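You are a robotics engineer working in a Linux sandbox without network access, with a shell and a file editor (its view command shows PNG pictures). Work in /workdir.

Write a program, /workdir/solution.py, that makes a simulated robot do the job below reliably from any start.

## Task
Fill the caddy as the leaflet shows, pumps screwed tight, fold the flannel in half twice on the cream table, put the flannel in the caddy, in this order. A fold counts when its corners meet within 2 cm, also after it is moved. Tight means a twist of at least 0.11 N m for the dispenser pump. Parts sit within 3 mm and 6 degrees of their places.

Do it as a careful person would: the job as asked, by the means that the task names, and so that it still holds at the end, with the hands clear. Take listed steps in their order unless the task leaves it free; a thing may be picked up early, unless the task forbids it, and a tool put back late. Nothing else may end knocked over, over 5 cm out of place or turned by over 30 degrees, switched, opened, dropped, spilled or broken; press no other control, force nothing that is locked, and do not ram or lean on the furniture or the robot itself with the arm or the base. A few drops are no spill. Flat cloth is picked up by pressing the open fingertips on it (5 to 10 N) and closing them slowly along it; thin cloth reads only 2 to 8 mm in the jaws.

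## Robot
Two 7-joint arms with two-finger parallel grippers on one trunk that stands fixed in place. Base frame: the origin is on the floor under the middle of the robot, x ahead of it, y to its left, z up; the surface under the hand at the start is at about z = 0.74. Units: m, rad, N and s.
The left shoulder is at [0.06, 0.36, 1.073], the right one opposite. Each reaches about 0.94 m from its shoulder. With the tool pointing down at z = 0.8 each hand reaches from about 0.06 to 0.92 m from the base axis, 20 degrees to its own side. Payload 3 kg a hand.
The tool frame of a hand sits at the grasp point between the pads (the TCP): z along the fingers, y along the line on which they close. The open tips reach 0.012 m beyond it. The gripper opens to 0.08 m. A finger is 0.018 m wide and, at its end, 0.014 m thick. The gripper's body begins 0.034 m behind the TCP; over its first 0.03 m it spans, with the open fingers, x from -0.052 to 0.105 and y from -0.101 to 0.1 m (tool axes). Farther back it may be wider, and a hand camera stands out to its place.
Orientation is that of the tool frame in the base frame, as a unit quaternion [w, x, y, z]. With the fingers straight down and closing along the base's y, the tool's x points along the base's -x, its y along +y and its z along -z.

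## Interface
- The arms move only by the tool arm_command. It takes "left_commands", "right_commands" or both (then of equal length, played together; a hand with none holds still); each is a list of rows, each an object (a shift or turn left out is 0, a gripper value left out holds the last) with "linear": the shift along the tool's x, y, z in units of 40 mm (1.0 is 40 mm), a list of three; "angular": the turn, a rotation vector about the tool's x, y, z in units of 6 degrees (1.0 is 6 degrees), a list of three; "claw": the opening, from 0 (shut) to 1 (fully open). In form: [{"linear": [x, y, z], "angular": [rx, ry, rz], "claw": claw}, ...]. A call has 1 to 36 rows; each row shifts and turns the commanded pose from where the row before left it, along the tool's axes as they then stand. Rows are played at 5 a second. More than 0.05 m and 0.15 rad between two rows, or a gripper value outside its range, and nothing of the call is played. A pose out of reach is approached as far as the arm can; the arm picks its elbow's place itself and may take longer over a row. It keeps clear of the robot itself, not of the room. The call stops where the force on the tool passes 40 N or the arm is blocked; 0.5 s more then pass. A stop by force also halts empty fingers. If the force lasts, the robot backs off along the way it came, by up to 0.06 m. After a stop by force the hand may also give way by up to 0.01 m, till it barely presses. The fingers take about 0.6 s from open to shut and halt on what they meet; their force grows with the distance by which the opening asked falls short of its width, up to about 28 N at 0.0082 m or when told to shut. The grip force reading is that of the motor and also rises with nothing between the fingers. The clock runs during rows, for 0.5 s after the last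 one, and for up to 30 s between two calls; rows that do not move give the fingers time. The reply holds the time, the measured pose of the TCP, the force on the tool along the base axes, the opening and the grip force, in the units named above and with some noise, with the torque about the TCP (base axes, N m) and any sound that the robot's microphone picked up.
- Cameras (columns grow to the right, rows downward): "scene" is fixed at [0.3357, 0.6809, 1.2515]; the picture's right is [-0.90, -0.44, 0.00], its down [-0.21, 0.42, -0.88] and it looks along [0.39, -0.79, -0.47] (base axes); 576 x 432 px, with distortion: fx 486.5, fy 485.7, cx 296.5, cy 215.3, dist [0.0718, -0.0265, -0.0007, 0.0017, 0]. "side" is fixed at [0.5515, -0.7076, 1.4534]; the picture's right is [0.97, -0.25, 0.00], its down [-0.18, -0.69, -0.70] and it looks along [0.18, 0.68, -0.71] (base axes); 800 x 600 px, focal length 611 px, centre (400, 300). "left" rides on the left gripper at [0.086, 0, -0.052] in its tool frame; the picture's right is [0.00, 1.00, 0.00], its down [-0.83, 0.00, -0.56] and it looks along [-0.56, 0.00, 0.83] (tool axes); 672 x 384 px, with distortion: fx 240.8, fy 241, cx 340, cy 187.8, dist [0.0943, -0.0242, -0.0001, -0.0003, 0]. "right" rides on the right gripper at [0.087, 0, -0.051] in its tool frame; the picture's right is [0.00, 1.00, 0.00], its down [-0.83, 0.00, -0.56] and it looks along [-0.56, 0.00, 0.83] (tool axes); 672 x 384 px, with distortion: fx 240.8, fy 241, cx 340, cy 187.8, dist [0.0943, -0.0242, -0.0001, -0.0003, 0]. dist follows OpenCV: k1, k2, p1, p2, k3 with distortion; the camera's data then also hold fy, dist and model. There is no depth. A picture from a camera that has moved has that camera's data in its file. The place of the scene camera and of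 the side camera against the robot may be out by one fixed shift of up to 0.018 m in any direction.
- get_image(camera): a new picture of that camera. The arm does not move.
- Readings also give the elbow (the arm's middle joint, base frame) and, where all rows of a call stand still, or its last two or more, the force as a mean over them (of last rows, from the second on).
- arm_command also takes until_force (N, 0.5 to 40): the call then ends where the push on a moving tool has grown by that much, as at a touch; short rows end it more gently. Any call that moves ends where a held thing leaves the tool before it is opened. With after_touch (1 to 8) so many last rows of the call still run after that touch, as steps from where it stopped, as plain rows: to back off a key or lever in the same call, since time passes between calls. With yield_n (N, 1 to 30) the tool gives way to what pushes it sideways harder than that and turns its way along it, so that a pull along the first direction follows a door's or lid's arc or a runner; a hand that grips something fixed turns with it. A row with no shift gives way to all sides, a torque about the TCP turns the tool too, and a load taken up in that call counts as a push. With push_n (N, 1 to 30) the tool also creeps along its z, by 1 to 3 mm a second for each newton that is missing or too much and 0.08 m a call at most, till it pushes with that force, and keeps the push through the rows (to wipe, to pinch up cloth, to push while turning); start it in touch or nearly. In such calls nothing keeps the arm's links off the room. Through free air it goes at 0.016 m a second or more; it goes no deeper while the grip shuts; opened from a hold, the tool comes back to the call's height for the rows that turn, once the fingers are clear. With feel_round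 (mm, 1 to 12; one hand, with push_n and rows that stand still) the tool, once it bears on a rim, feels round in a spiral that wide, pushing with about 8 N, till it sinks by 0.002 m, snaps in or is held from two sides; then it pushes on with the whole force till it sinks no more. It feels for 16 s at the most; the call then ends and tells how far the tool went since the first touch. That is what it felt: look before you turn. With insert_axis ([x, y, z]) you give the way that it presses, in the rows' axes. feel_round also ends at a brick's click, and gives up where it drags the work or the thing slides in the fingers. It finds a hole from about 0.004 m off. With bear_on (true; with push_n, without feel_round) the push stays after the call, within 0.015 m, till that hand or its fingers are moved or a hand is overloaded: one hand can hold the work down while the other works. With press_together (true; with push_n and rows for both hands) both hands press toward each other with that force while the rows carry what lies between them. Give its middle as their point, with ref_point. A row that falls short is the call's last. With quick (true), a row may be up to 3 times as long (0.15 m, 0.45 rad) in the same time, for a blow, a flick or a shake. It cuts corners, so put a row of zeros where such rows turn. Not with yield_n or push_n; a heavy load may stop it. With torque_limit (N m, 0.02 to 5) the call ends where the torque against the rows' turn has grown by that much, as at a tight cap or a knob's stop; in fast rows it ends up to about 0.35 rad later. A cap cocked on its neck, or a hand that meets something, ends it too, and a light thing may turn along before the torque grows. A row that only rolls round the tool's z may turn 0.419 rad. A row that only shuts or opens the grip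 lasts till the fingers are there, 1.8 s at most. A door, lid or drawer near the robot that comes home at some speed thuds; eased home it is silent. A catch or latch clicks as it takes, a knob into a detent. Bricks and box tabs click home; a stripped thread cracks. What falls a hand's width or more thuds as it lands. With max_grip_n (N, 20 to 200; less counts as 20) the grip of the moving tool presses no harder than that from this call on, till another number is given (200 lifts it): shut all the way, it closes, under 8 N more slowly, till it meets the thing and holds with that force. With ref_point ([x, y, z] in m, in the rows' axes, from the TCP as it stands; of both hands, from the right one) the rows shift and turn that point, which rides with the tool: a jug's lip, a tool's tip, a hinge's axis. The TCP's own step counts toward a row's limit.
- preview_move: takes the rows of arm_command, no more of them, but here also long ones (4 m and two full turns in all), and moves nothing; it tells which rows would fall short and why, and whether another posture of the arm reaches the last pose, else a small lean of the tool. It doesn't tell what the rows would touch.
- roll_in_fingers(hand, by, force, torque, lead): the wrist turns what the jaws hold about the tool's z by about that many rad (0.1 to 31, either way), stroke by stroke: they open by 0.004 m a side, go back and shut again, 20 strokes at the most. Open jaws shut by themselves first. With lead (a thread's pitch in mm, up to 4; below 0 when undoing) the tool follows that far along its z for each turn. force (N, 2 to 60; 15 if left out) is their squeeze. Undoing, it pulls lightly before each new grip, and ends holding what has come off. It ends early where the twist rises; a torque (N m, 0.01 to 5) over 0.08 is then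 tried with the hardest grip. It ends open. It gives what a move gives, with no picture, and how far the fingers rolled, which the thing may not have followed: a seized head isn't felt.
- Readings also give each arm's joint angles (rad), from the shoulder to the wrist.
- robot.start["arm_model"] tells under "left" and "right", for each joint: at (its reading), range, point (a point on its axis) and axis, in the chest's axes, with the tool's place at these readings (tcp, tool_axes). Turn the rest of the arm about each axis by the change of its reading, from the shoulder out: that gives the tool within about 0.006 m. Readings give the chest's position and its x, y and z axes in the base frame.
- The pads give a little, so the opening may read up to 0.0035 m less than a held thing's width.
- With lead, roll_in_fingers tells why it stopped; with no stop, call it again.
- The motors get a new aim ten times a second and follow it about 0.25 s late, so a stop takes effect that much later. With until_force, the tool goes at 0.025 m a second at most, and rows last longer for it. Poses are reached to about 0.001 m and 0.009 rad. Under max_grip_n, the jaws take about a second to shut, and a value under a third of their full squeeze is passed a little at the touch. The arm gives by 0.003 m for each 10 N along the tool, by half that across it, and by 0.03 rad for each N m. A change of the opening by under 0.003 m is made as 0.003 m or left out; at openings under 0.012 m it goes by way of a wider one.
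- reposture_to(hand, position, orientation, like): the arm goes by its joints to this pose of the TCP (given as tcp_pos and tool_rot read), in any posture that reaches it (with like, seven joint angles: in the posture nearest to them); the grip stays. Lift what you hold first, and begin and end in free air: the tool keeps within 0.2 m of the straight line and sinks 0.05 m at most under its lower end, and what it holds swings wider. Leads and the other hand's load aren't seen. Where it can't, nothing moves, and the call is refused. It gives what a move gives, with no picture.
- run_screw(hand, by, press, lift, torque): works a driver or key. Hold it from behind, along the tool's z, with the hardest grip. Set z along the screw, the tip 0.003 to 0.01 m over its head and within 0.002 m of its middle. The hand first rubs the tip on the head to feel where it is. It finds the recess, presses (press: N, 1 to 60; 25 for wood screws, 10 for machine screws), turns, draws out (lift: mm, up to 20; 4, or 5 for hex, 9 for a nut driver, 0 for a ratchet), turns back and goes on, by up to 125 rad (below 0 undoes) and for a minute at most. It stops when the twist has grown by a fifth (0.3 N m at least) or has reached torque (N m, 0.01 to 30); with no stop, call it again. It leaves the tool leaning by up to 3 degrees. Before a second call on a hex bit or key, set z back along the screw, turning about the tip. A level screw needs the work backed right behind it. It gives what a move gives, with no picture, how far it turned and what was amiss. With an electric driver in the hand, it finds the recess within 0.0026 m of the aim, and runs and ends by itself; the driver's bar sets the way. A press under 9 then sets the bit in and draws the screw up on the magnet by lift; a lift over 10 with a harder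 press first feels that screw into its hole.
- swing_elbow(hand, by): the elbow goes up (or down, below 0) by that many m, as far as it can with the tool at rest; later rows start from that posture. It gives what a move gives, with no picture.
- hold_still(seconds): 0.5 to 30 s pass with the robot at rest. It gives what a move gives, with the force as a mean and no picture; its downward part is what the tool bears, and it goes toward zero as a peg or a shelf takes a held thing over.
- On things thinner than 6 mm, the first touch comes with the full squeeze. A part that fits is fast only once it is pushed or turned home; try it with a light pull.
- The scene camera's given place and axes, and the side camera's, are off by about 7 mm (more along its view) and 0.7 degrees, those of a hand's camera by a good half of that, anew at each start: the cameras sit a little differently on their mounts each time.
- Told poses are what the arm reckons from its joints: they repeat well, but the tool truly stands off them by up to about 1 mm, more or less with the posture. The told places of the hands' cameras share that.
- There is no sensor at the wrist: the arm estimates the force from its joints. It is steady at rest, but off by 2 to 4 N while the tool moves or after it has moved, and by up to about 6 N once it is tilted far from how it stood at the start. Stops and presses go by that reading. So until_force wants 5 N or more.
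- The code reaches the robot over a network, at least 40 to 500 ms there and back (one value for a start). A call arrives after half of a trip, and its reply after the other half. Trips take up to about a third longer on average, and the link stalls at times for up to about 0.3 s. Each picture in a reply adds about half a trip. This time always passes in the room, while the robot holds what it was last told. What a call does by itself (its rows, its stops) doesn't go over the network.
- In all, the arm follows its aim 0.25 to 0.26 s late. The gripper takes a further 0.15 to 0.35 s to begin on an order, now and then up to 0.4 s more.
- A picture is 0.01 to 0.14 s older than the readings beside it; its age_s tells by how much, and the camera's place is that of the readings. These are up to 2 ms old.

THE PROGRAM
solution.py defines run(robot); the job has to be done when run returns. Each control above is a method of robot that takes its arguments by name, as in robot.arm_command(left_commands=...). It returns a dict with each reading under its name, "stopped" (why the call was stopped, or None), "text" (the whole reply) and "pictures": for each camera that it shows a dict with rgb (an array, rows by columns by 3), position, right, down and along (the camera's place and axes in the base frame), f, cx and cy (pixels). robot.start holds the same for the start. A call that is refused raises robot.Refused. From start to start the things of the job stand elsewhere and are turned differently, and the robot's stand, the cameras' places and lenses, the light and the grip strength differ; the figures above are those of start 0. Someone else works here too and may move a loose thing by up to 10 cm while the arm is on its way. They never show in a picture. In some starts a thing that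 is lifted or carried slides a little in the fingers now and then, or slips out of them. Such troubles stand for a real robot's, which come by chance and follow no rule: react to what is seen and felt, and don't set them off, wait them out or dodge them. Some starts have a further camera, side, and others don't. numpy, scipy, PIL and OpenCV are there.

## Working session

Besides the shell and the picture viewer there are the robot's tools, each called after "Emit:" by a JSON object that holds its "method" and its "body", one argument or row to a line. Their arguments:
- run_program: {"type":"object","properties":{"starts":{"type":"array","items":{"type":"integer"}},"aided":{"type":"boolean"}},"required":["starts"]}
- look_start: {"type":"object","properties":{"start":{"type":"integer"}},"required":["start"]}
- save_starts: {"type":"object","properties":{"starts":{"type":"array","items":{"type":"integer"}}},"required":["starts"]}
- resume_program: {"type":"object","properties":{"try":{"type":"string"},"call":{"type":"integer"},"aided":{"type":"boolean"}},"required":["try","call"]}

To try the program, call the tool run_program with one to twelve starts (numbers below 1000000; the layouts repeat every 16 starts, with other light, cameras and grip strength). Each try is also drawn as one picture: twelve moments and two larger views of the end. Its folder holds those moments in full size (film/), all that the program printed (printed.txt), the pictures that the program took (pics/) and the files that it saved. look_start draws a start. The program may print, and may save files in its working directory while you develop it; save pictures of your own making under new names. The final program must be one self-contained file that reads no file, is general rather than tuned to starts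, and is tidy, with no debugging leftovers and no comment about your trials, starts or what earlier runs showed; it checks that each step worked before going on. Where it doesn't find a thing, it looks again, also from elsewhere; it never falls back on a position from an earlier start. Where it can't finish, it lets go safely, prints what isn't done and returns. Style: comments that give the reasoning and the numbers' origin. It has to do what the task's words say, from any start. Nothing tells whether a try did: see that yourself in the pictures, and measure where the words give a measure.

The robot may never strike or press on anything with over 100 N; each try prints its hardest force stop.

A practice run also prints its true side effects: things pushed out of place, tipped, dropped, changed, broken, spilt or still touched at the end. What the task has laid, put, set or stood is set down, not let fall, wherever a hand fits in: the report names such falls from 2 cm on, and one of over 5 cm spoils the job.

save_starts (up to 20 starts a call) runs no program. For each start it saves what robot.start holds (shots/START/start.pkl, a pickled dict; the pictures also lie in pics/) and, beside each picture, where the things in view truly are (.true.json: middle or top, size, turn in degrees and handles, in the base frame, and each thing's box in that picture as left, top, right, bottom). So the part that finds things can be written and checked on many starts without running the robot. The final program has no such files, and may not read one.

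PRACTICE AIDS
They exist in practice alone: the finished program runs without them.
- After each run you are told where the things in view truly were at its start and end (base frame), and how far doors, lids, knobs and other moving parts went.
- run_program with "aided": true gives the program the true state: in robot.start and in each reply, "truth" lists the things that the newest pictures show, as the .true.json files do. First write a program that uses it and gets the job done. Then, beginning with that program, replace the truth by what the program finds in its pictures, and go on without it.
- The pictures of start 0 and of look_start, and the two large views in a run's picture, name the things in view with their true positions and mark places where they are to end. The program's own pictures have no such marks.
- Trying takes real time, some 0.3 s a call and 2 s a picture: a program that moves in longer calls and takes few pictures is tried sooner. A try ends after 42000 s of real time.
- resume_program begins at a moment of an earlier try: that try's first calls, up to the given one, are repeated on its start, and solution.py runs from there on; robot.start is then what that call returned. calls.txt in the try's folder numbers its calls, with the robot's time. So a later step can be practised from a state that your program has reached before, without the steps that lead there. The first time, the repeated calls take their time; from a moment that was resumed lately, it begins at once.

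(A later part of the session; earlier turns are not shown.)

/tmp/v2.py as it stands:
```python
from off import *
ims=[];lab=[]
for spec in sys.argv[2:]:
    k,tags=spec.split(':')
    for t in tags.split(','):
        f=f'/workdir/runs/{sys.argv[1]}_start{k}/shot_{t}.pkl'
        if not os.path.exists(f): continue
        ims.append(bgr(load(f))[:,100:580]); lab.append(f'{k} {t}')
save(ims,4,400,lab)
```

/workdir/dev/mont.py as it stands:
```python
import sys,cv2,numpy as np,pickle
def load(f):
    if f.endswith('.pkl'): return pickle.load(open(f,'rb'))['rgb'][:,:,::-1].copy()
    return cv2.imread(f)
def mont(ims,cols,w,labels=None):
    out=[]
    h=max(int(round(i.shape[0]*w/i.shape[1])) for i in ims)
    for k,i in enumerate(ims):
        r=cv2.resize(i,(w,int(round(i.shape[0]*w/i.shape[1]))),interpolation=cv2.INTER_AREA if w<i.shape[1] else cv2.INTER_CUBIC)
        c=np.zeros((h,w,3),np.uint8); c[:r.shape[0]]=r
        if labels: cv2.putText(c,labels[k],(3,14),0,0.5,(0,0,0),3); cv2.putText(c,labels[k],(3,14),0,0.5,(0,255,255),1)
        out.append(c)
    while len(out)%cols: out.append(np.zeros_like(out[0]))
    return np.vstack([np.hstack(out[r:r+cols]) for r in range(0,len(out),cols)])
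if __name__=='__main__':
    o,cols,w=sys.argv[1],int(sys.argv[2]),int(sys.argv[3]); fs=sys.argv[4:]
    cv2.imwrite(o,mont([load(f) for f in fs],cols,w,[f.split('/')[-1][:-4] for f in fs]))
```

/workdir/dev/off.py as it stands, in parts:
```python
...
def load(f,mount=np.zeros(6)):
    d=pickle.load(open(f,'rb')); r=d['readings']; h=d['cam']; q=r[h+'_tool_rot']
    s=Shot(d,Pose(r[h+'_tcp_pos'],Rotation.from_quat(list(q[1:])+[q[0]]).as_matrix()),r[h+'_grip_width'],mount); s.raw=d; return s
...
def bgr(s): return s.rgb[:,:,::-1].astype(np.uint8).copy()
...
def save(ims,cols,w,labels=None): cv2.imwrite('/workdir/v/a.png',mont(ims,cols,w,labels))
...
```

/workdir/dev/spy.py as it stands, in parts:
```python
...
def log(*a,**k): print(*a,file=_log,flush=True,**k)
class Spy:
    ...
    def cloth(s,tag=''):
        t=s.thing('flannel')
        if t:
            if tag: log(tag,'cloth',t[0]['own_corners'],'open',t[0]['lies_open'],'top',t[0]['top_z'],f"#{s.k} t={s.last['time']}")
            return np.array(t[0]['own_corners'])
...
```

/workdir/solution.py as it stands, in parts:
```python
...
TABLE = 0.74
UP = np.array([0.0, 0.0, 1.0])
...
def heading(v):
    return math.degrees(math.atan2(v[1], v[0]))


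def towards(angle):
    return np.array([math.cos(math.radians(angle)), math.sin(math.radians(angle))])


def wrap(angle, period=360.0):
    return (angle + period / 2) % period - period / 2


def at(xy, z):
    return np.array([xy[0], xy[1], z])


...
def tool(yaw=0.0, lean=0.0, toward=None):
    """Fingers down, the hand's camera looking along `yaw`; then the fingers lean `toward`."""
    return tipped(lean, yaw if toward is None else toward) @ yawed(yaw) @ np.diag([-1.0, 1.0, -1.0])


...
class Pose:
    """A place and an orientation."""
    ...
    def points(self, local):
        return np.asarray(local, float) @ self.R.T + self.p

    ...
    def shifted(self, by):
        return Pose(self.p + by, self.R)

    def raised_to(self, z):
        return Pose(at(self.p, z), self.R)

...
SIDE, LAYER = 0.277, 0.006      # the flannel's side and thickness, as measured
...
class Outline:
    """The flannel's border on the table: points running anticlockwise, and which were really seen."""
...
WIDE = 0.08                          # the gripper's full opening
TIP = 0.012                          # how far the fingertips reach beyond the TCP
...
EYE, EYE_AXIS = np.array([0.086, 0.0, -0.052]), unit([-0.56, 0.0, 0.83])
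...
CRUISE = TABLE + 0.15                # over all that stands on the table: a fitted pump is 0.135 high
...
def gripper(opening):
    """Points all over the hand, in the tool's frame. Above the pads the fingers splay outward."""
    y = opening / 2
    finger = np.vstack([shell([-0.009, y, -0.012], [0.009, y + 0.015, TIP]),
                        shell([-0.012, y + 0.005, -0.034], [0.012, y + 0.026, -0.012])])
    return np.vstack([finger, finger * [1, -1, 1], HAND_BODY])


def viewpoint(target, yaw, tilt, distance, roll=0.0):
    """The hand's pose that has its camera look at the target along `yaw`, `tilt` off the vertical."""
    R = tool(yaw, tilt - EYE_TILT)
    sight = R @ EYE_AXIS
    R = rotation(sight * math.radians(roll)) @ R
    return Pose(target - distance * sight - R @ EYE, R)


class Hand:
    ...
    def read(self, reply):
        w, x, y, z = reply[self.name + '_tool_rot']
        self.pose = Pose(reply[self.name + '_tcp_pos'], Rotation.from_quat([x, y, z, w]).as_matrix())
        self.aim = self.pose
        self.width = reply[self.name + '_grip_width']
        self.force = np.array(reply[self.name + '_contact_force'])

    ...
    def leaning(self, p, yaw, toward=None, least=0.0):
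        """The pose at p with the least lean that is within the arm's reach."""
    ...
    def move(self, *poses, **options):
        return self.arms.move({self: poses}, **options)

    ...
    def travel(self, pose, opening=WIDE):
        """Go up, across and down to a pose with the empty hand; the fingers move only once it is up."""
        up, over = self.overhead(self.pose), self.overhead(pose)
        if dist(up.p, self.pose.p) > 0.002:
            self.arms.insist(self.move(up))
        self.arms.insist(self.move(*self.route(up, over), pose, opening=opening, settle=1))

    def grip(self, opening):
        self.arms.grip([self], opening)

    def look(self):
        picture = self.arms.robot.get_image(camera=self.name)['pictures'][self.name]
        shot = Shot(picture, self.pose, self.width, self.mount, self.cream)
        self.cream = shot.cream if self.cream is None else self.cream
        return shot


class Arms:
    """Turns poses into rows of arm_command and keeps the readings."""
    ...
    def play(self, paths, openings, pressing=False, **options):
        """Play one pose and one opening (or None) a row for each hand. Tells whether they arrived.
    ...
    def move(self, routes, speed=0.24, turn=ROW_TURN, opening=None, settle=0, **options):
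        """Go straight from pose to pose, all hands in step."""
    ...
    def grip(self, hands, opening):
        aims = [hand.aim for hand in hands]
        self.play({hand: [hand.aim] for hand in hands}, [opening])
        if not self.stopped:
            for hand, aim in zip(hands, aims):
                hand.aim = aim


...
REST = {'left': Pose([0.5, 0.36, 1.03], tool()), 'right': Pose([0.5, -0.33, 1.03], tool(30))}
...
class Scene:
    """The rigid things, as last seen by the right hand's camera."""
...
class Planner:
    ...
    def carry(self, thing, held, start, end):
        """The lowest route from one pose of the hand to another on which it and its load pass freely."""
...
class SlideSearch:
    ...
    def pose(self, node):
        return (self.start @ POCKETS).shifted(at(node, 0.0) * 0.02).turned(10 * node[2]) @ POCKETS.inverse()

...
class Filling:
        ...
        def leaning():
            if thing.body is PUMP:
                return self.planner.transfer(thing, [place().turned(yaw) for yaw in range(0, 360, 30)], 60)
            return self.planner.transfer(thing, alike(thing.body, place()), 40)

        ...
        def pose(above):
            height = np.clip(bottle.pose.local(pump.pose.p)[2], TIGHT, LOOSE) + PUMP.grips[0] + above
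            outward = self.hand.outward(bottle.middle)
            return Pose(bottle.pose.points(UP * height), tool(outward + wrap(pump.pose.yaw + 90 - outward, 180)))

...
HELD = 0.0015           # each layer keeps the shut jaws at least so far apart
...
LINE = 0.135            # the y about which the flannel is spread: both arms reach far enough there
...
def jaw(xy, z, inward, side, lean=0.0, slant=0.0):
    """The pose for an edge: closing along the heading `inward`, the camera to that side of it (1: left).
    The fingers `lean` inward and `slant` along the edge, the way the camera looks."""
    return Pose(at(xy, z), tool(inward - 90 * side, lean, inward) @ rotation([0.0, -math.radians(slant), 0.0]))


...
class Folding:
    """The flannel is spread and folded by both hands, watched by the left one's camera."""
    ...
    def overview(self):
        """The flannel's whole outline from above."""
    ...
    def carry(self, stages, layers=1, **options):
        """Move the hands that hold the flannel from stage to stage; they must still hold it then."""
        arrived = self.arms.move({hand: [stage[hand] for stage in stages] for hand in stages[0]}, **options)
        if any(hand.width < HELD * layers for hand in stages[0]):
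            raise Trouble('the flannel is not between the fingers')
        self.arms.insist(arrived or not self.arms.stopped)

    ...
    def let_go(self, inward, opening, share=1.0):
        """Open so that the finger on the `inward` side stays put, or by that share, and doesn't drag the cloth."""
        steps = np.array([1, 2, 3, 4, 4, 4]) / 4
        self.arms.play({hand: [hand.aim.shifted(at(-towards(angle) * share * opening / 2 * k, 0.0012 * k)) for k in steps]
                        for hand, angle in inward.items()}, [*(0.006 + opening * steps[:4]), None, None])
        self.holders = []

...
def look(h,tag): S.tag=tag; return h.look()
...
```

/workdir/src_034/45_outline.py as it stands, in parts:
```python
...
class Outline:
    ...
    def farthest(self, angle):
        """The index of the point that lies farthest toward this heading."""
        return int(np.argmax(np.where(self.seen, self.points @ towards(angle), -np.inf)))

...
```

```bash
cd /workdir; cat > dev/e20.py <<'EOF'
# ---- release variants from a resumed state (before the last move of the second fold)
def gaps(c): return np.round(sorted(np.linalg.norm((c[i]-c[j])[:2])*1000 for i in range(4) for j in range(i))).astype(int).tolist()
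def stage(h,tag):
    S.tag=tag; s=h.look(); c=S.cloth(); log(tag,h.pose.p.round(4),h.width,c is not None and np.round((c[:3]-c[3])*1000).astype(int).tolist()); return s
def resumed(robot,src):
    globals()['S']=Spy(robot); st=dict(robot.start); st.setdefault('arm_model',pickle.load(open('/workdir/shots/4/start.pkl','rb'))['arm_model']); st.setdefault('chest position',[0,0,1.073]); S.start=st
    A=Arms(S); M=pickle.load(open('/workdir/runs/%s/mounts.pkl'%src,'rb'))
    for h in A.hands: h.mount=M[h.name]
    return A
def low_views(A,F):
    hand=A.left; o=F.overview(); c=S.cloth('fold'); log('gaps',gaps(c),np.round((c[:3]-c[3])*1000).astype(int).tolist()); inward=wrap(o.yaw,90); corner=o.points[o.farthest(inward-135)]
    for yaw in(-20,-70):
        hand.travel(viewpoint(at(corner,TABLE+0.012),inward+yaw,80,0.12)); stage(hand,'low%d'%-yaw)
    hand.travel(REST['left']); return gaps(c)[-1]
def run(robot):
    A=resumed(robot,'035_start20'); F=Folding(A,Scene(A.right)); F.folds=2; F.last_y=0.07; hand=A.left
    inward=heading(-hand.pose.R[:,0])-90; ahead,back=towards(inward+90),-towards(inward); right=np.array([0.5945,0.0075]); log(inward)
    try:
        stage(hand,'a')
        hand.move(jaw(right+back*0.044+ahead*0.058,0.785,inward,-1),speed=0.06,settle=1); stage(hand,'b')
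        F.let_go({hand: inward + 180}, 0.055, 0.7); stage(hand,'c')
        hand.move(hand.pose.shifted(at(-back * 0.02, 0.05)), speed=0.08); stage(hand,'d')
        print(low_views(A,F))
    except Exception as e: log(traceback.format_exc()); print('EXC',str(e)[:80])
EOF
cat src/[0-9]*.py dev/spy.py dev/e20.py > solution.py; python3 -c "import ast;ast.parse(open('solution.py').read())"; sed -n 8,12p dev/e11.py | cut -c1-250; grep -n "^7[2-6]\b\|^ *7[2-6][ :.]" runs/035_start20/calls.txt | cut -c1-120; cat > /tmp/c1.py <<'EOF'
from off import *
for yaw in(-20,-70):
    p=viewpoint(np.array([0.6,0.0,0.752]),yaw,80,0.12); P=p.points(gripper(WIDE)); print(p.p,p.points(EYE),P[:,2].min(),P[np.argmin(P[:,2])], p.p-0.207*p.R[:,2], heading(-p.R[:,0]))
EOF
./py /tmp/c1.py; cat src/45_outline.py
```

```text
    S=Spy(robot); st=dict(robot.start)
    if 'arm_model' not in st:
        st['arm_model']={h:{'point':[[0,0,0],[0.06,s*0.36,0]]} for h,s in(('left',1),('right',-1))}; S.start=st
    A=Arms(S); R=A.right
    b=truth('start'); R0=R.pose.R; z0=TABLE+FLOOR+LOOSE+0.0155
72:72 139.7 s get_image
73:73 143.3 s arm_command
74:74 143.7 s get_image
75:75 145.3 s arm_command
76:76 147.3 s arm_command
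[0.58 0.01 0.8 ] [0.49 0.04 0.77] 0.7459316807777484 [0.48 0.02 0.75] [0.44 0.06 0.94] -20.0
[0.59 0.02 0.8 ] [0.56 0.11 0.77] 0.7459316807777485 [0.54 0.11 0.75] [0.54 0.16 0.94] -70.00000000000001
# ---------------------------------------------------------------------------------------------
# The flannel's outline
# ---------------------------------------------------------------------------------------------
SIDE, LAYER = 0.277, 0.006      # the flannel's side and thickness, as measured
PITCH = 0.002                   # the spacing of an outline's points


class Outline:
    """The flannel's border on the table: points running anticlockwise, and which were really seen."""

    def __init__(self, shot, height=LAYER):
        found = blobs(grown(grown(shot.mask('pink'), 1), -1) & shot.table_mask(0.08), 400)
        if not found:
            raise Trouble('the flannel is not in view')
        uv = max(cv2.findContours(found[0].astype(np.uint8), cv2.RETR_EXTERNAL, cv2.CHAIN_APPROX_NONE)[0], key=len)[:, 0]
        seen = shot.inside(uv) & ~grown(shot.fingers, 3)[uv[:, 1], uv[:, 0]]
        uv = sum(np.roll(uv, k, axis=0) for k in range(-2, 3)) / 5
        low, high = (shot.on_level(uv, z)[:, :2] for z in (TABLE, TABLE + height))
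        if cv2.contourArea(low.astype(np.float32), oriented=True) < 0:
            low, high, seen = low[::-1], high[::-1], seen[::-1]
        # Of a side that faces the camera the foot is seen against the table, else the upper edge.
        along = np.roll(low, -4, axis=0) - np.roll(low, 4, axis=0)
        facing = (along[:, ::-1] * [1, -1] * (shot.camera.xy - low)).sum(1) > 0
        points = np.where(facing[:, None], low, high)
        way = np.r_[0, np.cumsum(np.linalg.norm(np.diff(points, axis=0), axis=1))]
        picks = np.searchsorted(way, np.arange(0, way[-1], PITCH))
        self.points, self.seen = points[picks], seen[picks]
        moments = cv2.moments(self.points.astype(np.float32) * 1000)
        self.area = moments['m00'] / 1e6
        self.middle = np.array([moments['m10'], moments['m01']]) / max(moments['m00'], 1e-6) / 1000
        _, sides, self.yaw = cv2.minAreaRect(self.points.astype(np.float32) * 1000)
        self.sides = np.sort(sides) / 1000

    def stretch(self, start, first, last):
        """The points from `first` to `last` m along the border from the point with index `start`."""
        return self.points[(start + np.arange(round(first / PITCH), round(last / PITCH) + 1)) % len(self.points)]

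    def farthest(self, angle):
        """The index of the point that lies farthest toward this heading."""
        return int(np.argmax(np.where(self.seen, self.points @ towards(angle), -np.inf)))

    def tips(self):
        """The border's points (index, angle, heading inward) where it bends by 55 degrees or more."""
        arms = [np.roll(self.points, k, axis=0) - self.points for k in (-15, 15)]
        ahead, behind = (np.degrees(np.arctan2(arm[:, 1], arm[:, 0])) for arm in arms)
        angles = np.where(self.seen, (behind - ahead) % 360, 360.0)
        sharpest = angles == np.min([np.roll(angles, k) for k in range(-15, 16)], axis=0)
        found = np.flatnonzero(sharpest & (angles > 35) & (angles < 125))
        return [(k, angles[k], ahead[k] + angles[k] / 2) for k in found]

    def corner(self, angle, reach=0.05):
        """The corner toward this heading, where the lines of its two hems cross, and how far the
        border is from being such a square corner (m)."""
        start = self.farthest(angle)
        lines, fault = [], 0.0
        for run in (self.stretch(start, -reach, -0.008), self.stretch(start, 0.008, reach)):
            normal = np.linalg.svd(run - run.mean(0))[2][1]
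            lines.append((normal, normal @ run.mean(0)))
            fault = max(fault, np.abs((run - run.mean(0)) @ normal).max())
        skew = abs(lines[0][0] @ lines[1][0])
        if skew > 0.6:
            return self.points[start], reach
        crossing = np.linalg.solve(*map(np.array, zip(*lines)))
        fault = max(fault, dist(crossing, self.points[start]) - 0.002, skew * reach / 2)
        return (crossing if fault < 0.006 else self.points[start]), fault

    def bow(self, first, last):
        """How far the border between two of its points strays from the straight line."""
        run = self.stretch(first, 0.0, (last - first) % len(self.points) * PITCH)
        return float(np.abs((run - run[0]) @ towards(heading(run[-1] - run[0]) + 90)).max())

    def edge_point(self, corner, direction, distance, outward):
        """The border's outermost point about so far from a corner along an edge."""
        offsets = self.points[self.seen] - corner
        near = offsets[np.abs(offsets @ direction - distance) < 0.015]
        if not len(near):
            raise Trouble("the flannel's edge is not in view")
        return corner + direction * distance + outward * (near @ outward).max()


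def lower_corner(shot, toward_crease, inward):
    """From a hand that holds a flap: the lower layer's corner on its side.

    The lower hem's foot is seen on the table. The flap's side stands in the upright plane through
    that line, so sight lines are cut with the plane and only those near the table are kept.
    """
    outline = Outline(shot, 0.0)
    u, v = towards(toward_crease), towards(inward)
    points = outline.points[outline.seen]
    corner = points[np.argmin(points @ (u + 3 * v))]
    along, across = (points - corner) @ u, (points - corner) @ v
    foot = (along > 0.02) & (along < 0.1) & (np.abs(across) < 0.025)
    if foot.sum() < 20:
        raise Trouble('the lower hem is not in view')
    slope, offset = np.polyfit(along[foot], across[foot], 1)
    u, v = unit(u + slope * v), unit(v - slope * u)
    eye = shot.camera.xy
    share = ((corner - eye) @ v + offset) / np.maximum((points - eye) @ v, 1e-3)
    cut = eye + (points - eye) * share[:, None]
    low = np.abs((shot.camera.p[2] - TABLE) * (1 - share)) < 0.008
    return u * np.min((cut @ u)[low], initial=corner @ u + 0.02) + v * (corner @ v + offset)
```

```bash
cd /workdir; sed -i 's/inward+yaw,80,0.12/inward+yaw,76,0.12/' dev/e20.py; cat src/[0-9]*.py dev/spy.py dev/e20.py > solution.py
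```

```text
(no output)
```

Emit:
{"method": "resume_program", "body": {
  "try": "035_start20",
  "call": 74,
  "aided": true
}}

```text
start 20: the program ran to its end; ended at 167 s after 16 calls; force stops 0; side effects: none; picture: runs/036_start20/film.png
truly, at the start (base frame, m): caddy middle [0.851, -0.329, 0.755], turned -92.0 degrees; hand wash bottle middle [0.633, -0.181, 0.789], turned -79.0 degrees; hand lotion bottle middle [0.636, -0.295, 0.789], turned -102.0 degrees; soap bar middle [0.705, -0.157, 0.771], turned 8.0 degrees; dispenser pump middle [0.639, -0.427, 0.805], turned -108.0 degrees; dispenser pump middle [0.62, -0.484, 0.805], turned -108.0 degrees; flannel middle [0.765, 0.273, 0.761], its own corners [[0.864, 0.296, 0.744], [0.808, 0.173, 0.743], [0.818, 0.22, 0.769], [0.692, 0.39, 0.743]], 31% lying open; cream table top [0.915, -0.02, 0.74], turned -90.0 degrees; caddy top [0.85, -0.36, 0.746], turned -92.0 degrees; pump holder middle [0.636, -0.457, 0.777], turned -108.0 degrees
truly, at the end (base frame, m): caddy middle [0.851, -0.329, 0.755], turned -92.0 degrees; hand wash bottle middle [0.633, -0.181, 0.789], turned -79.0 degrees; hand lotion bottle middle [0.636, -0.295, 0.789], turned -102.0 degrees; soap bar middle [0.705, -0.157, 0.771], turned 8.0 degrees; dispenser pump middle [0.639, -0.427, 0.805], turned -108.0 degrees; dispenser pump middle [0.62, -0.484, 0.805], turned -108.0 degrees; flannel middle [0.666, 0.07, 0.753], its own corners [[0.605, 0.028, 0.774], [0.597, 0.011, 0.758], [0.596, 0.005, 0.749], [0.595, 0.005, 0.743]], 27% lying open; cream table top [0.915, -0.02, 0.74], turned -90.0 degrees; caddy top [0.85, -0.36, 0.746], turned -92.0 degrees; pump holder middle [0.636, -0.457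, 0.777], turned -108.0 degrees
25
```

```bash
cd /workdir; cat runs/036_start20/log.txt | cut -c1-170; ./py /tmp/v2.py 036 20:a,b,c,d,low20,low70
```

```text
-92.97800842280802
#1 shot a left
a [0.659  0.0565 0.796 ] 0.007 [[24, 73, 56], [17, 54, 72], [2, 0, 6]]
#3 shot b left
b [0.6551 0.0484 0.7857] 0.007 [[21, 66, 46], [12, 45, 62], [2, 0, 6]]
#5 shot c left
c [0.6538 0.0291 0.7867] 0.0609 [[10, 23, 31], [2, 6, 15], [1, 0, 6]]
#7 shot d left
d [0.653  0.0084 0.8366] 0.0609 [[10, 23, 31], [2, 6, 15], [1, 0, 6]]
#9 shot 005 left
fold cloth [[0.605, 0.028, 0.774], [0.597, 0.011, 0.758], [0.596, 0.005, 0.749], [0.595, 0.005, 0.743]] open 0.27 top 0.787 #9 t=153.0
gaps [1, 6, 6, 19, 25, 25] [[10, 23, 31], [2, 6, 15], [1, 0, 6]]
#11 shot low20 left
low20 [0.5792 0.0161 0.7996] 0.0801 [[10, 23, 31], [2, 6, 15], [1, 0, 6]]
#14 shot low70 left
low70 [0.5911 0.0253 0.8003] 0.0801 [[10, 23, 31], [2, 6, 15], [1, 0, 6]]
```

View /workdir/v/a.png

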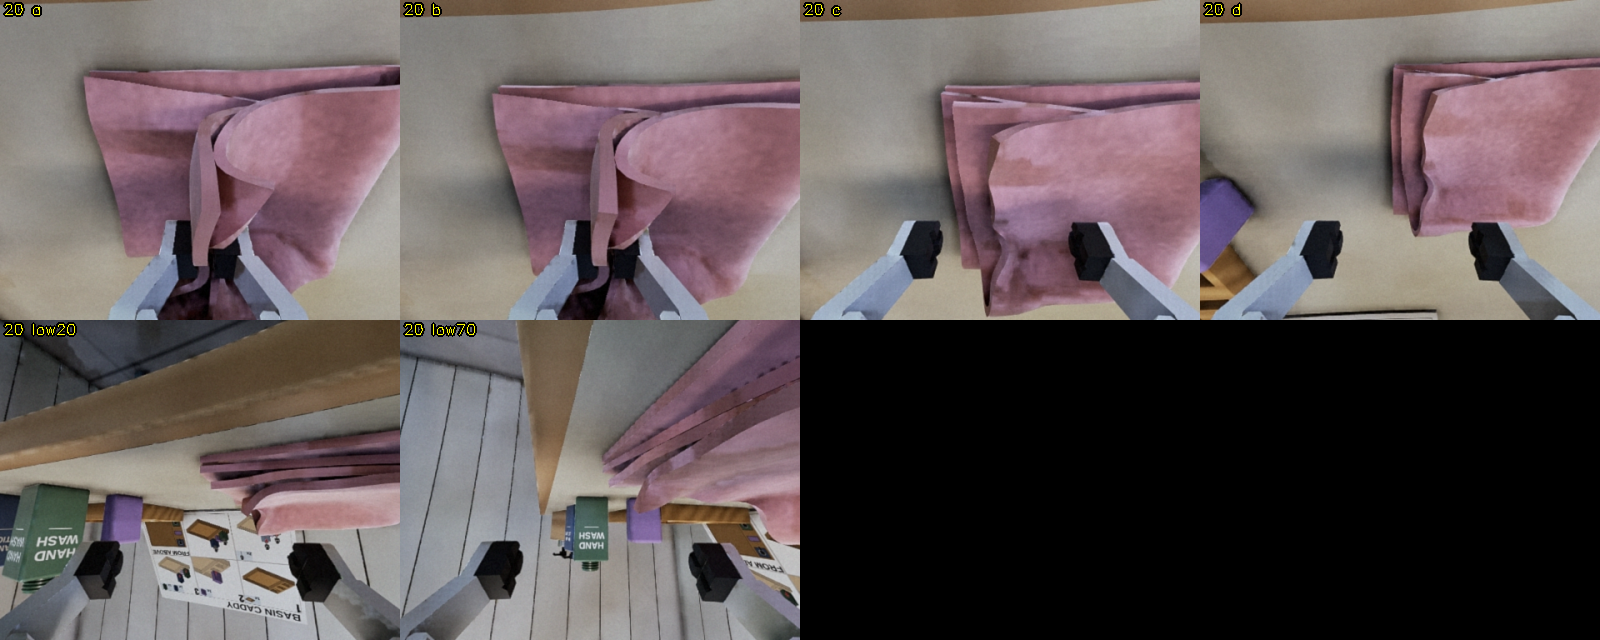

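```bash
cd /workdir; python3 - <<'EOF'
s=open('dev/e20.py').read()
s=s[:s.index("    try:\n        stage(hand,'a')")]+'''    try:
        hand.move(jaw(right+back*0.044+ahead*0.058,0.785,inward,-1),speed=0.06,settle=1)
        F.let_go({hand: inward + 180}, 0.055, 0.7); p0=hand.pose
        for i,z in enumerate((0.781,0.777,0.773)):
            hand.move(p0.raised_to(0.81),speed=0.1); hand.move(p0.raised_to(z),speed=0.05,settle=1)
            hand.move(hand.pose.shifted(at(-back * 0.045, 0.0)), speed=0.04); log(hand.force)
            hand.move(p0.raised_to(0.83),speed=0.1); stage(hand,'s%d'%i)
    except Exception as e: log(traceback.format_exc()); print('EXC',str(e)[:80])
'''
open('dev/e21.py','w').write(s)
EOF
cat src/[0-9]*.py dev/spy.py dev/e21.py > solution.py; python3 -c "import ast;ast.parse(open('solution.py').read())"; cat > /tmp/v8.py <<'EOF'
from off import *
ims=[];lab=[]
for spec in sys.argv[1:]:
    b,k,tags=spec.split(':')
    for t in tags.split(','):
        ims.append(bgr(load(f'/workdir/runs/{b}_start{k}/shot_{t}.pkl'))[::-1,::-1][100:300,200:480]); lab.append(f'{k} {t}')
save(ims,2,700,lab)
EOF
./py /tmp/v8.py 036:20:low20,low70
```

```text
(no output)
```

View /workdir/v/a.png

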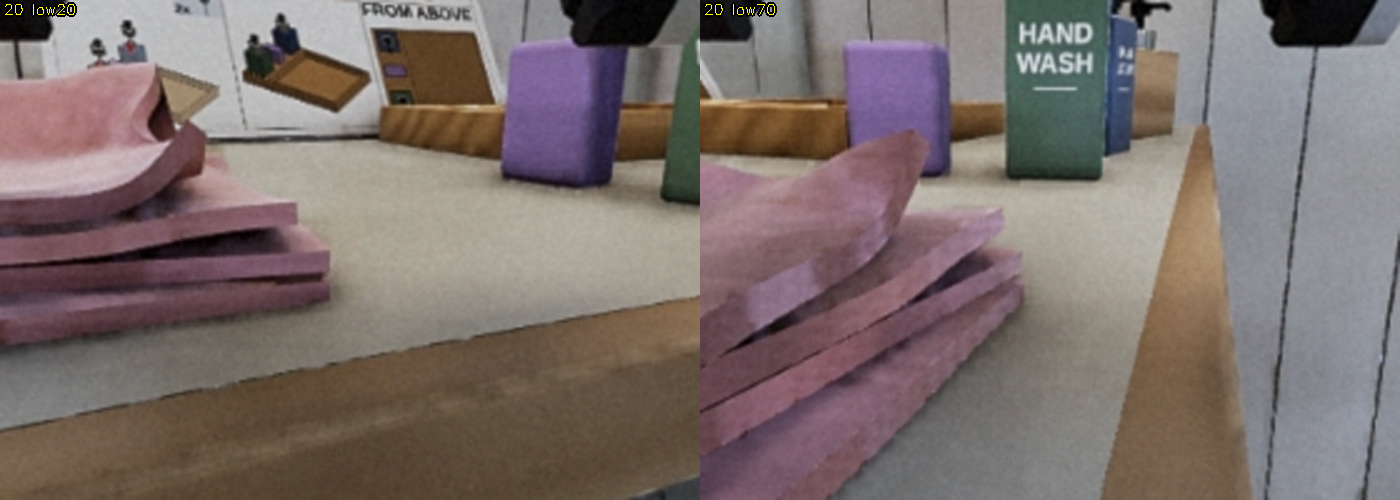

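Emit:
{"method": "resume_program", "body": {
  "try": "035_start20",
  "call": 74,
  "aided": true
}}

```text
start 20: the program ran to its end; ended at 169 s after 17 calls; force stops 0; side effects: none; picture: runs/037_start20/film.png
truly, at the start (base frame, m): caddy middle [0.851, -0.329, 0.755], turned -92.0 degrees; hand wash bottle middle [0.633, -0.181, 0.789], turned -79.0 degrees; hand lotion bottle middle [0.636, -0.295, 0.789], turned -102.0 degrees; soap bar middle [0.705, -0.157, 0.771], turned 8.0 degrees; dispenser pump middle [0.639, -0.427, 0.805], turned -108.0 degrees; dispenser pump middle [0.62, -0.484, 0.805], turned -108.0 degrees; flannel middle [0.765, 0.273, 0.761], its own corners [[0.864, 0.296, 0.744], [0.808, 0.173, 0.743], [0.818, 0.22, 0.769], [0.692, 0.39, 0.743]], 31% lying open; cream table top [0.915, -0.02, 0.74], turned -90.0 degrees; caddy top [0.85, -0.36, 0.746], turned -92.0 degrees; pump holder middle [0.636, -0.457, 0.777], turned -108.0 degrees
truly, at the end (base frame, m): caddy middle [0.851, -0.329, 0.755], turned -92.0 degrees; hand wash bottle middle [0.633, -0.181, 0.789], turned -79.0 degrees; hand lotion bottle middle [0.636, -0.295, 0.789], turned -102.0 degrees; soap bar middle [0.705, -0.157, 0.771], turned 8.0 degrees; dispenser pump middle [0.639, -0.427, 0.805], turned -108.0 degrees; dispenser pump middle [0.62, -0.484, 0.805], turned -108.0 degrees; flannel middle [0.666, 0.063, 0.753], its own corners [[0.605, 0.015, 0.774], [0.599, 0.003, 0.757], [0.597, -0.004, 0.749], [0.596, -0.003, 0.743]], 27% lying open; cream table top [0.915, -0.02, 0.74], turned -90.0 degrees; caddy top [0.85, -0.36, 0.746], turned -92.0 degrees; pump holder middle [0.636, -0.457, 0.777], turned -108.0 degrees
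```

```bash
cd /workdir; cat runs/037_start20/log.txt | cut -c1-170; ./py /tmp/v2.py 037 20:s0,s1,s2
```

```text
-92.97775888398749
[0.1 1.8 1.8]
#7 shot s0 left
s0 [0.6541 0.0292 0.8306] 0.0609 [[10, 23, 31], [2, 6, 15], [1, 0, 6]]
[0.7 2.2 2.3]
#12 shot s1 left
s1 [0.6537 0.0286 0.8301] 0.0609 [[10, 23, 31], [2, 6, 16], [1, 0, 6]]
[1.2 0.9 1.3]
#17 shot s2 left
s2 [0.6537 0.0292 0.8304] 0.0609 [[9, 18, 31], [3, 6, 14], [1, -1, 6]]
```

View /workdir/v/a.png

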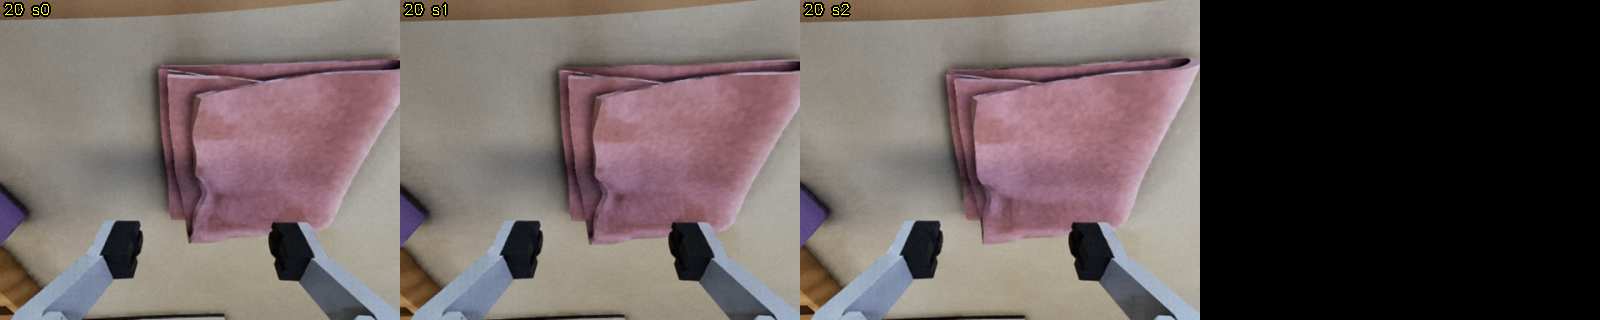

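```bash
cd /workdir; python3 - <<'EOF'
s=open('dev/e20.py').read()
s=s[:s.index("    try:\n        stage(hand,'a')")]+'''    try:
        hand.move(jaw(right+back*0.044+ahead*0.058,0.785,inward,-1),speed=0.06,settle=1)
        F.let_go({hand: inward + 180}, 0.055, 0.7); p0=hand.pose
        hand.move(p0.raised_to(0.82),speed=0.1); hand.grip(0.0)
        for i,(d,b) in enumerate(((0.095,0.022),(0.06,0.022),(0.025,0.022))):
            p=jaw(right+back*b+ahead*d,TABLE+TIP+0.013,inward,-1)
            hand.move(p.raised_to(0.805),speed=0.1); hand.move(p,speed=0.05,settle=2); log(hand.force)
            hand.move(p.raised_to(0.81),p0.raised_to(0.83),speed=0.1); stage(hand,'s%d'%i)
    except Exception as e: log(traceback.format_exc()); print('EXC',str(e)[:80])
'''
open('dev/e21.py','w').write(s)
EOF
cat src/[0-9]*.py dev/spy.py dev/e21.py > solution.py; python3 -c "import ast;ast.parse(open('solution.py').read())"
```

```text
(no output)
```

Emit:
{"method": "resume_program", "body": {
  "try": "035_start20",
  "call": 74,
  "aided": true
}}

```text
start 20: the program ran to its end; ended at 168 s after 16 calls; force stops 0; side effects: none; picture: runs/038_start20/film.png
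truly, at the start (base frame, m): caddy middle [0.851, -0.329, 0.755], turned -92.0 degrees; hand wash bottle middle [0.633, -0.181, 0.789], turned -79.0 degrees; hand lotion bottle middle [0.636, -0.295, 0.789], turned -102.0 degrees; soap bar middle [0.705, -0.157, 0.771], turned 8.0 degrees; dispenser pump middle [0.639, -0.427, 0.805], turned -108.0 degrees; dispenser pump middle [0.62, -0.484, 0.805], turned -108.0 degrees; flannel middle [0.765, 0.273, 0.761], its own corners [[0.864, 0.296, 0.744], [0.808, 0.173, 0.743], [0.818, 0.22, 0.769], [0.692, 0.39, 0.743]], 31% lying open; cream table top [0.915, -0.02, 0.74], turned -90.0 degrees; caddy top [0.85, -0.36, 0.746], turned -92.0 degrees; pump holder middle [0.636, -0.457, 0.777], turned -108.0 degrees
truly, at the end (base frame, m): caddy middle [0.851, -0.329, 0.755], turned -92.0 degrees; hand wash bottle middle [0.633, -0.181, 0.789], turned -79.0 degrees; hand lotion bottle middle [0.636, -0.295, 0.789], turned -102.0 degrees; soap bar middle [0.705, -0.157, 0.771], turned 8.0 degrees; dispenser pump middle [0.639, -0.427, 0.805], turned -108.0 degrees; dispenser pump middle [0.62, -0.484, 0.805], turned -108.0 degrees; flannel middle [0.666, 0.07, 0.753], its own corners [[0.602, 0.026, 0.771], [0.597, 0.012, 0.758], [0.596, 0.005, 0.749], [0.595, 0.006, 0.743]], 27% lying open; cream table top [0.915, -0.02, 0.74], turned -90.0 degrees; caddy top [0.85, -0.36, 0.746], turned -92.0 degrees; pump holder middle [0.636, -0.457, 0.777], turned -108.0 degrees
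```

```bash
cd /workdir; cat runs/038_start20/log.txt | cut -c1-170; ./py /tmp/v2.py 038 20:s0,s1,s2
```

```text
-92.97775888398749
[-1.2  0.   7.1]
#8 shot s0 left
s0 [0.6527 0.0298 0.8281] 0.0 [[10, 23, 31], [2, 7, 15], [1, 0, 6]]
[0.  1.  4.8]
#12 shot s1 left
s1 [0.6525 0.0296 0.8281] 0.0 [[9, 23, 32], [2, 7, 15], [1, 0, 6]]
[-1.6 -0.1  7.4]
#16 shot s2 left
s2 [0.6525 0.0295 0.8285] 0.0 [[7, 20, 28], [2, 6, 15], [1, -1, 6]]
```

```bash
cd /workdir; python3 - <<'EOF'
s=open('dev/e20.py').read()
s=s[:s.index("def run(robot):")]+'''def run(robot):
    A=resumed(robot,'035_start68'); F=Folding(A,Scene(A.right)); F.folds=2; F.last_y=0.07; hand=A.left
    try:
        low_views(A,F)
        for i,(inset,op,h) in enumerate(((0.04,0.035,0.019),(0.04,0.035,0.016),(0.04,0.035,0.013),(0.04,0.035,0.010))):
            o=F.overview() if i==0 else Outline(hand.look(),4*LAYER); inward=wrap(o.yaw,90); corner=o.points[o.farthest(inward-135)]
            p=Pose(at(corner+towards(inward+45)*inset,TABLE+TIP+h),tool(inward+45))
            hand.travel(p.raised_to(0.81),op); hand.move(p,speed=0.04,settle=2,pressing=True); f=hand.force
            A.play({hand: [p.shifted(UP * 0.0003 * (k % 2)) for k in range(8)]},[*np.linspace(op, 0.0, 7)[1:], None, None], pressing=True)
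            hand.move(p.shifted(UP*0.04),speed=0.08,settle=1); log('TRY',h,f); stage(hand,'p%d'%i); S.cloth('up')
            if hand.width>HELD: break
            hand.travel(Pose(at(o.middle-[0.04,0],0.95),tool()))
        way = ([0.62, LINE + 0.27, 1.1], [0.68, LINE + 0.2, 0.93], [0.74, LINE + 0.09, 0.82], [0.82, LINE - 0.03, 0.775])
        F.carry([{hand: hand.pose.raised_to(CRUISE)}] + [{hand: hand.leaning(p, 0)} for p in way[:1]], speed=0.15,settle=2); stage(hand,'hang'); S.cloth('hang')
        F.carry([{hand: hand.leaning(p, 0)} for p in way[1:]], speed=0.15); hand.grip(0.06); F.folds=0; F.last_y=LINE+0.1
        S.tag='laid'; F.overview(); S.cloth('laid')
    except Exception as e: log(traceback.format_exc()); print('EXC',str(e)[:80])
'''
open('dev/e22.py','w').write(s)
EOF
cat src/[0-9]*.py dev/spy.py dev/e22.py > solution.py; python3 -c "import ast;ast.parse(open('solution.py').read())"; grep -B3 "^fold cloth" runs/035_start68/log.txt | cut -c1-150; grep -h "^#7[4-9]\|^#80" runs/035_start68/rows.txt | cut -c1-70
```

```text
   cloth [[0.623, 0.081, 0.789], [0.613, 0.045, 0.821], [0.607, 0.003, 0.748], [0.609, 0.002, 0.743]] open 0.26 top 0.823 #74 t=148.8
#79 shot 026 left
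#82 shot 027 left
fold cloth [[0.606, -0.009, 0.763], [0.61, -0.022, 0.752], [0.606, 0.002, 0.749], [0.609, 0.002, 0.743]] open 0.28 top 0.778 #82 t=162.4
#75 t=150.7 arm_ l3 p=[0.6672, 0.0376, 0.7842] F=[0.0, 0.2, 1.3] w=0.0
#76 t=152.7 arm_ l6 p=[0.6677, 0.0178, 0.7862] F=[-0.4, 0.6, 0.3] w=0.
#77 t=154.3 arm_ l4 p=[0.6669, -0.0018, 0.8356] F=[-0.8, 0.0, -0.3] w=
#78 t=156.7 arm_ l7 p=[0.6589, 0.1292, 1.0194] F=[-0.6, -0.2, -0.2] w=
#80 t=159.6 arm_ l8 p=[0.5002, 0.36, 1.0299] F=[0.1, -0.1, 0.0] w=0.07
```

```bash
cd /workdir; python3 - <<'EOF'
s=open('dev/e22.py').read()
s=s.replace("035_start68","035_start20").replace("        low_views(A,F)\n","""        inward=heading(-hand.pose.R[:,0])-90; ahead,back=towards(inward+90),-towards(inward); right=np.array([0.5945,0.0075])
        hand.move(jaw(right+back*0.044+ahead*0.058,0.785,inward,-1),speed=0.06,settle=1); F.let_go({hand: inward + 180}, 0.055, 0.7); hand.move(hand.pose.shifted(at(-back * 0.02, 0.05)), speed=0.08)
""")
open('dev/e22.py','w').write(s)
EOF
cat src/[0-9]*.py dev/spy.py dev/e22.py > solution.py; python3 -c "import ast;ast.parse(open('solution.py').read())"
```

```text
(no output)
```

Emit:
{"method": "resume_program", "body": {
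  "try": "035_start20",
  "call": 74,
  "aided": true
}}

```text
start 20: the program ran to its end; ended at 186 s after 16 calls; force stops 0; side effects: none; picture: runs/039_start20/film.png
truly, at the start (base frame, m): caddy middle [0.851, -0.329, 0.755], turned -92.0 degrees; hand wash bottle middle [0.633, -0.181, 0.789], turned -79.0 degrees; hand lotion bottle middle [0.636, -0.295, 0.789], turned -102.0 degrees; soap bar middle [0.705, -0.157, 0.771], turned 8.0 degrees; dispenser pump middle [0.639, -0.427, 0.805], turned -108.0 degrees; dispenser pump middle [0.62, -0.484, 0.805], turned -108.0 degrees; flannel middle [0.765, 0.273, 0.761], its own corners [[0.864, 0.296, 0.744], [0.808, 0.173, 0.743], [0.818, 0.22, 0.769], [0.692, 0.39, 0.743]], 31% lying open; cream table top [0.915, -0.02, 0.74], turned -90.0 degrees; caddy top [0.85, -0.36, 0.746], turned -92.0 degrees; pump holder middle [0.636, -0.457, 0.777], turned -108.0 degrees
truly, at the end (base frame, m): caddy middle [0.851, -0.329, 0.755], turned -92.0 degrees; hand wash bottle middle [0.633, -0.181, 0.789], turned -79.0 degrees; hand lotion bottle middle [0.636, -0.295, 0.789], turned -102.0 degrees; soap bar middle [0.705, -0.157, 0.771], turned 8.0 degrees; dispenser pump middle [0.639, -0.427, 0.805], turned -108.0 degrees; dispenser pump middle [0.62, -0.484, 0.805], turned -108.0 degrees; flannel middle [0.764, 0.238, 0.756], its own corners [[0.822, 0.065, 0.756], [0.771, 0.179, 0.743], [0.734, 0.378, 0.764], [0.669, 0.261, 0.746]], 36% lying open; cream table top [0.915, -0.02, 0.74], turned -90.0 degrees; caddy top [0.85, -0.36, 0.746], turned -92.0 degrees; pump holder middle [0.636, -0.457, 0.777], turned -108.0 degrees
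```

```bash
cd /workdir; cat runs/039_start20/log.txt | cut -c1-170; ./py /tmp/v2.py 039 20:p0,p1,p2,p3,hang,laid
```

```text
#5 shot 001 left
TRY 0.019 [-0.1  1.1  2.1]
#10 shot p0 left
p0 [0.6255 0.0335 0.8106] 0.0035 [[14, 15, 55], [4, 5, 14], [1, -1, 6]]
up cloth [[0.609, 0.019, 0.798], [0.599, 0.009, 0.757], [0.596, 0.003, 0.749], [0.595, 0.004, 0.743]] open 0.27 top 0.809 #10 t=166.4
#12 shot hang left
hang [0.6208 0.4054 1.1   ] 0.0035 [[23, -10, 254], [-7, -13, 24], [136, -3, -91]]
hang cloth [[0.6, 0.405, 1.088], [0.57, 0.402, 0.858], [0.713, 0.412, 0.743], [0.577, 0.415, 0.834]] open 0.16 top 1.098 #12 t=171.7
#16 shot laid left
laid cloth [[0.822, 0.065, 0.756], [0.771, 0.179, 0.743], [0.734, 0.378, 0.764], [0.669, 0.261, 0.746]] open 0.36 top 0.777 #16 t=185.3
```

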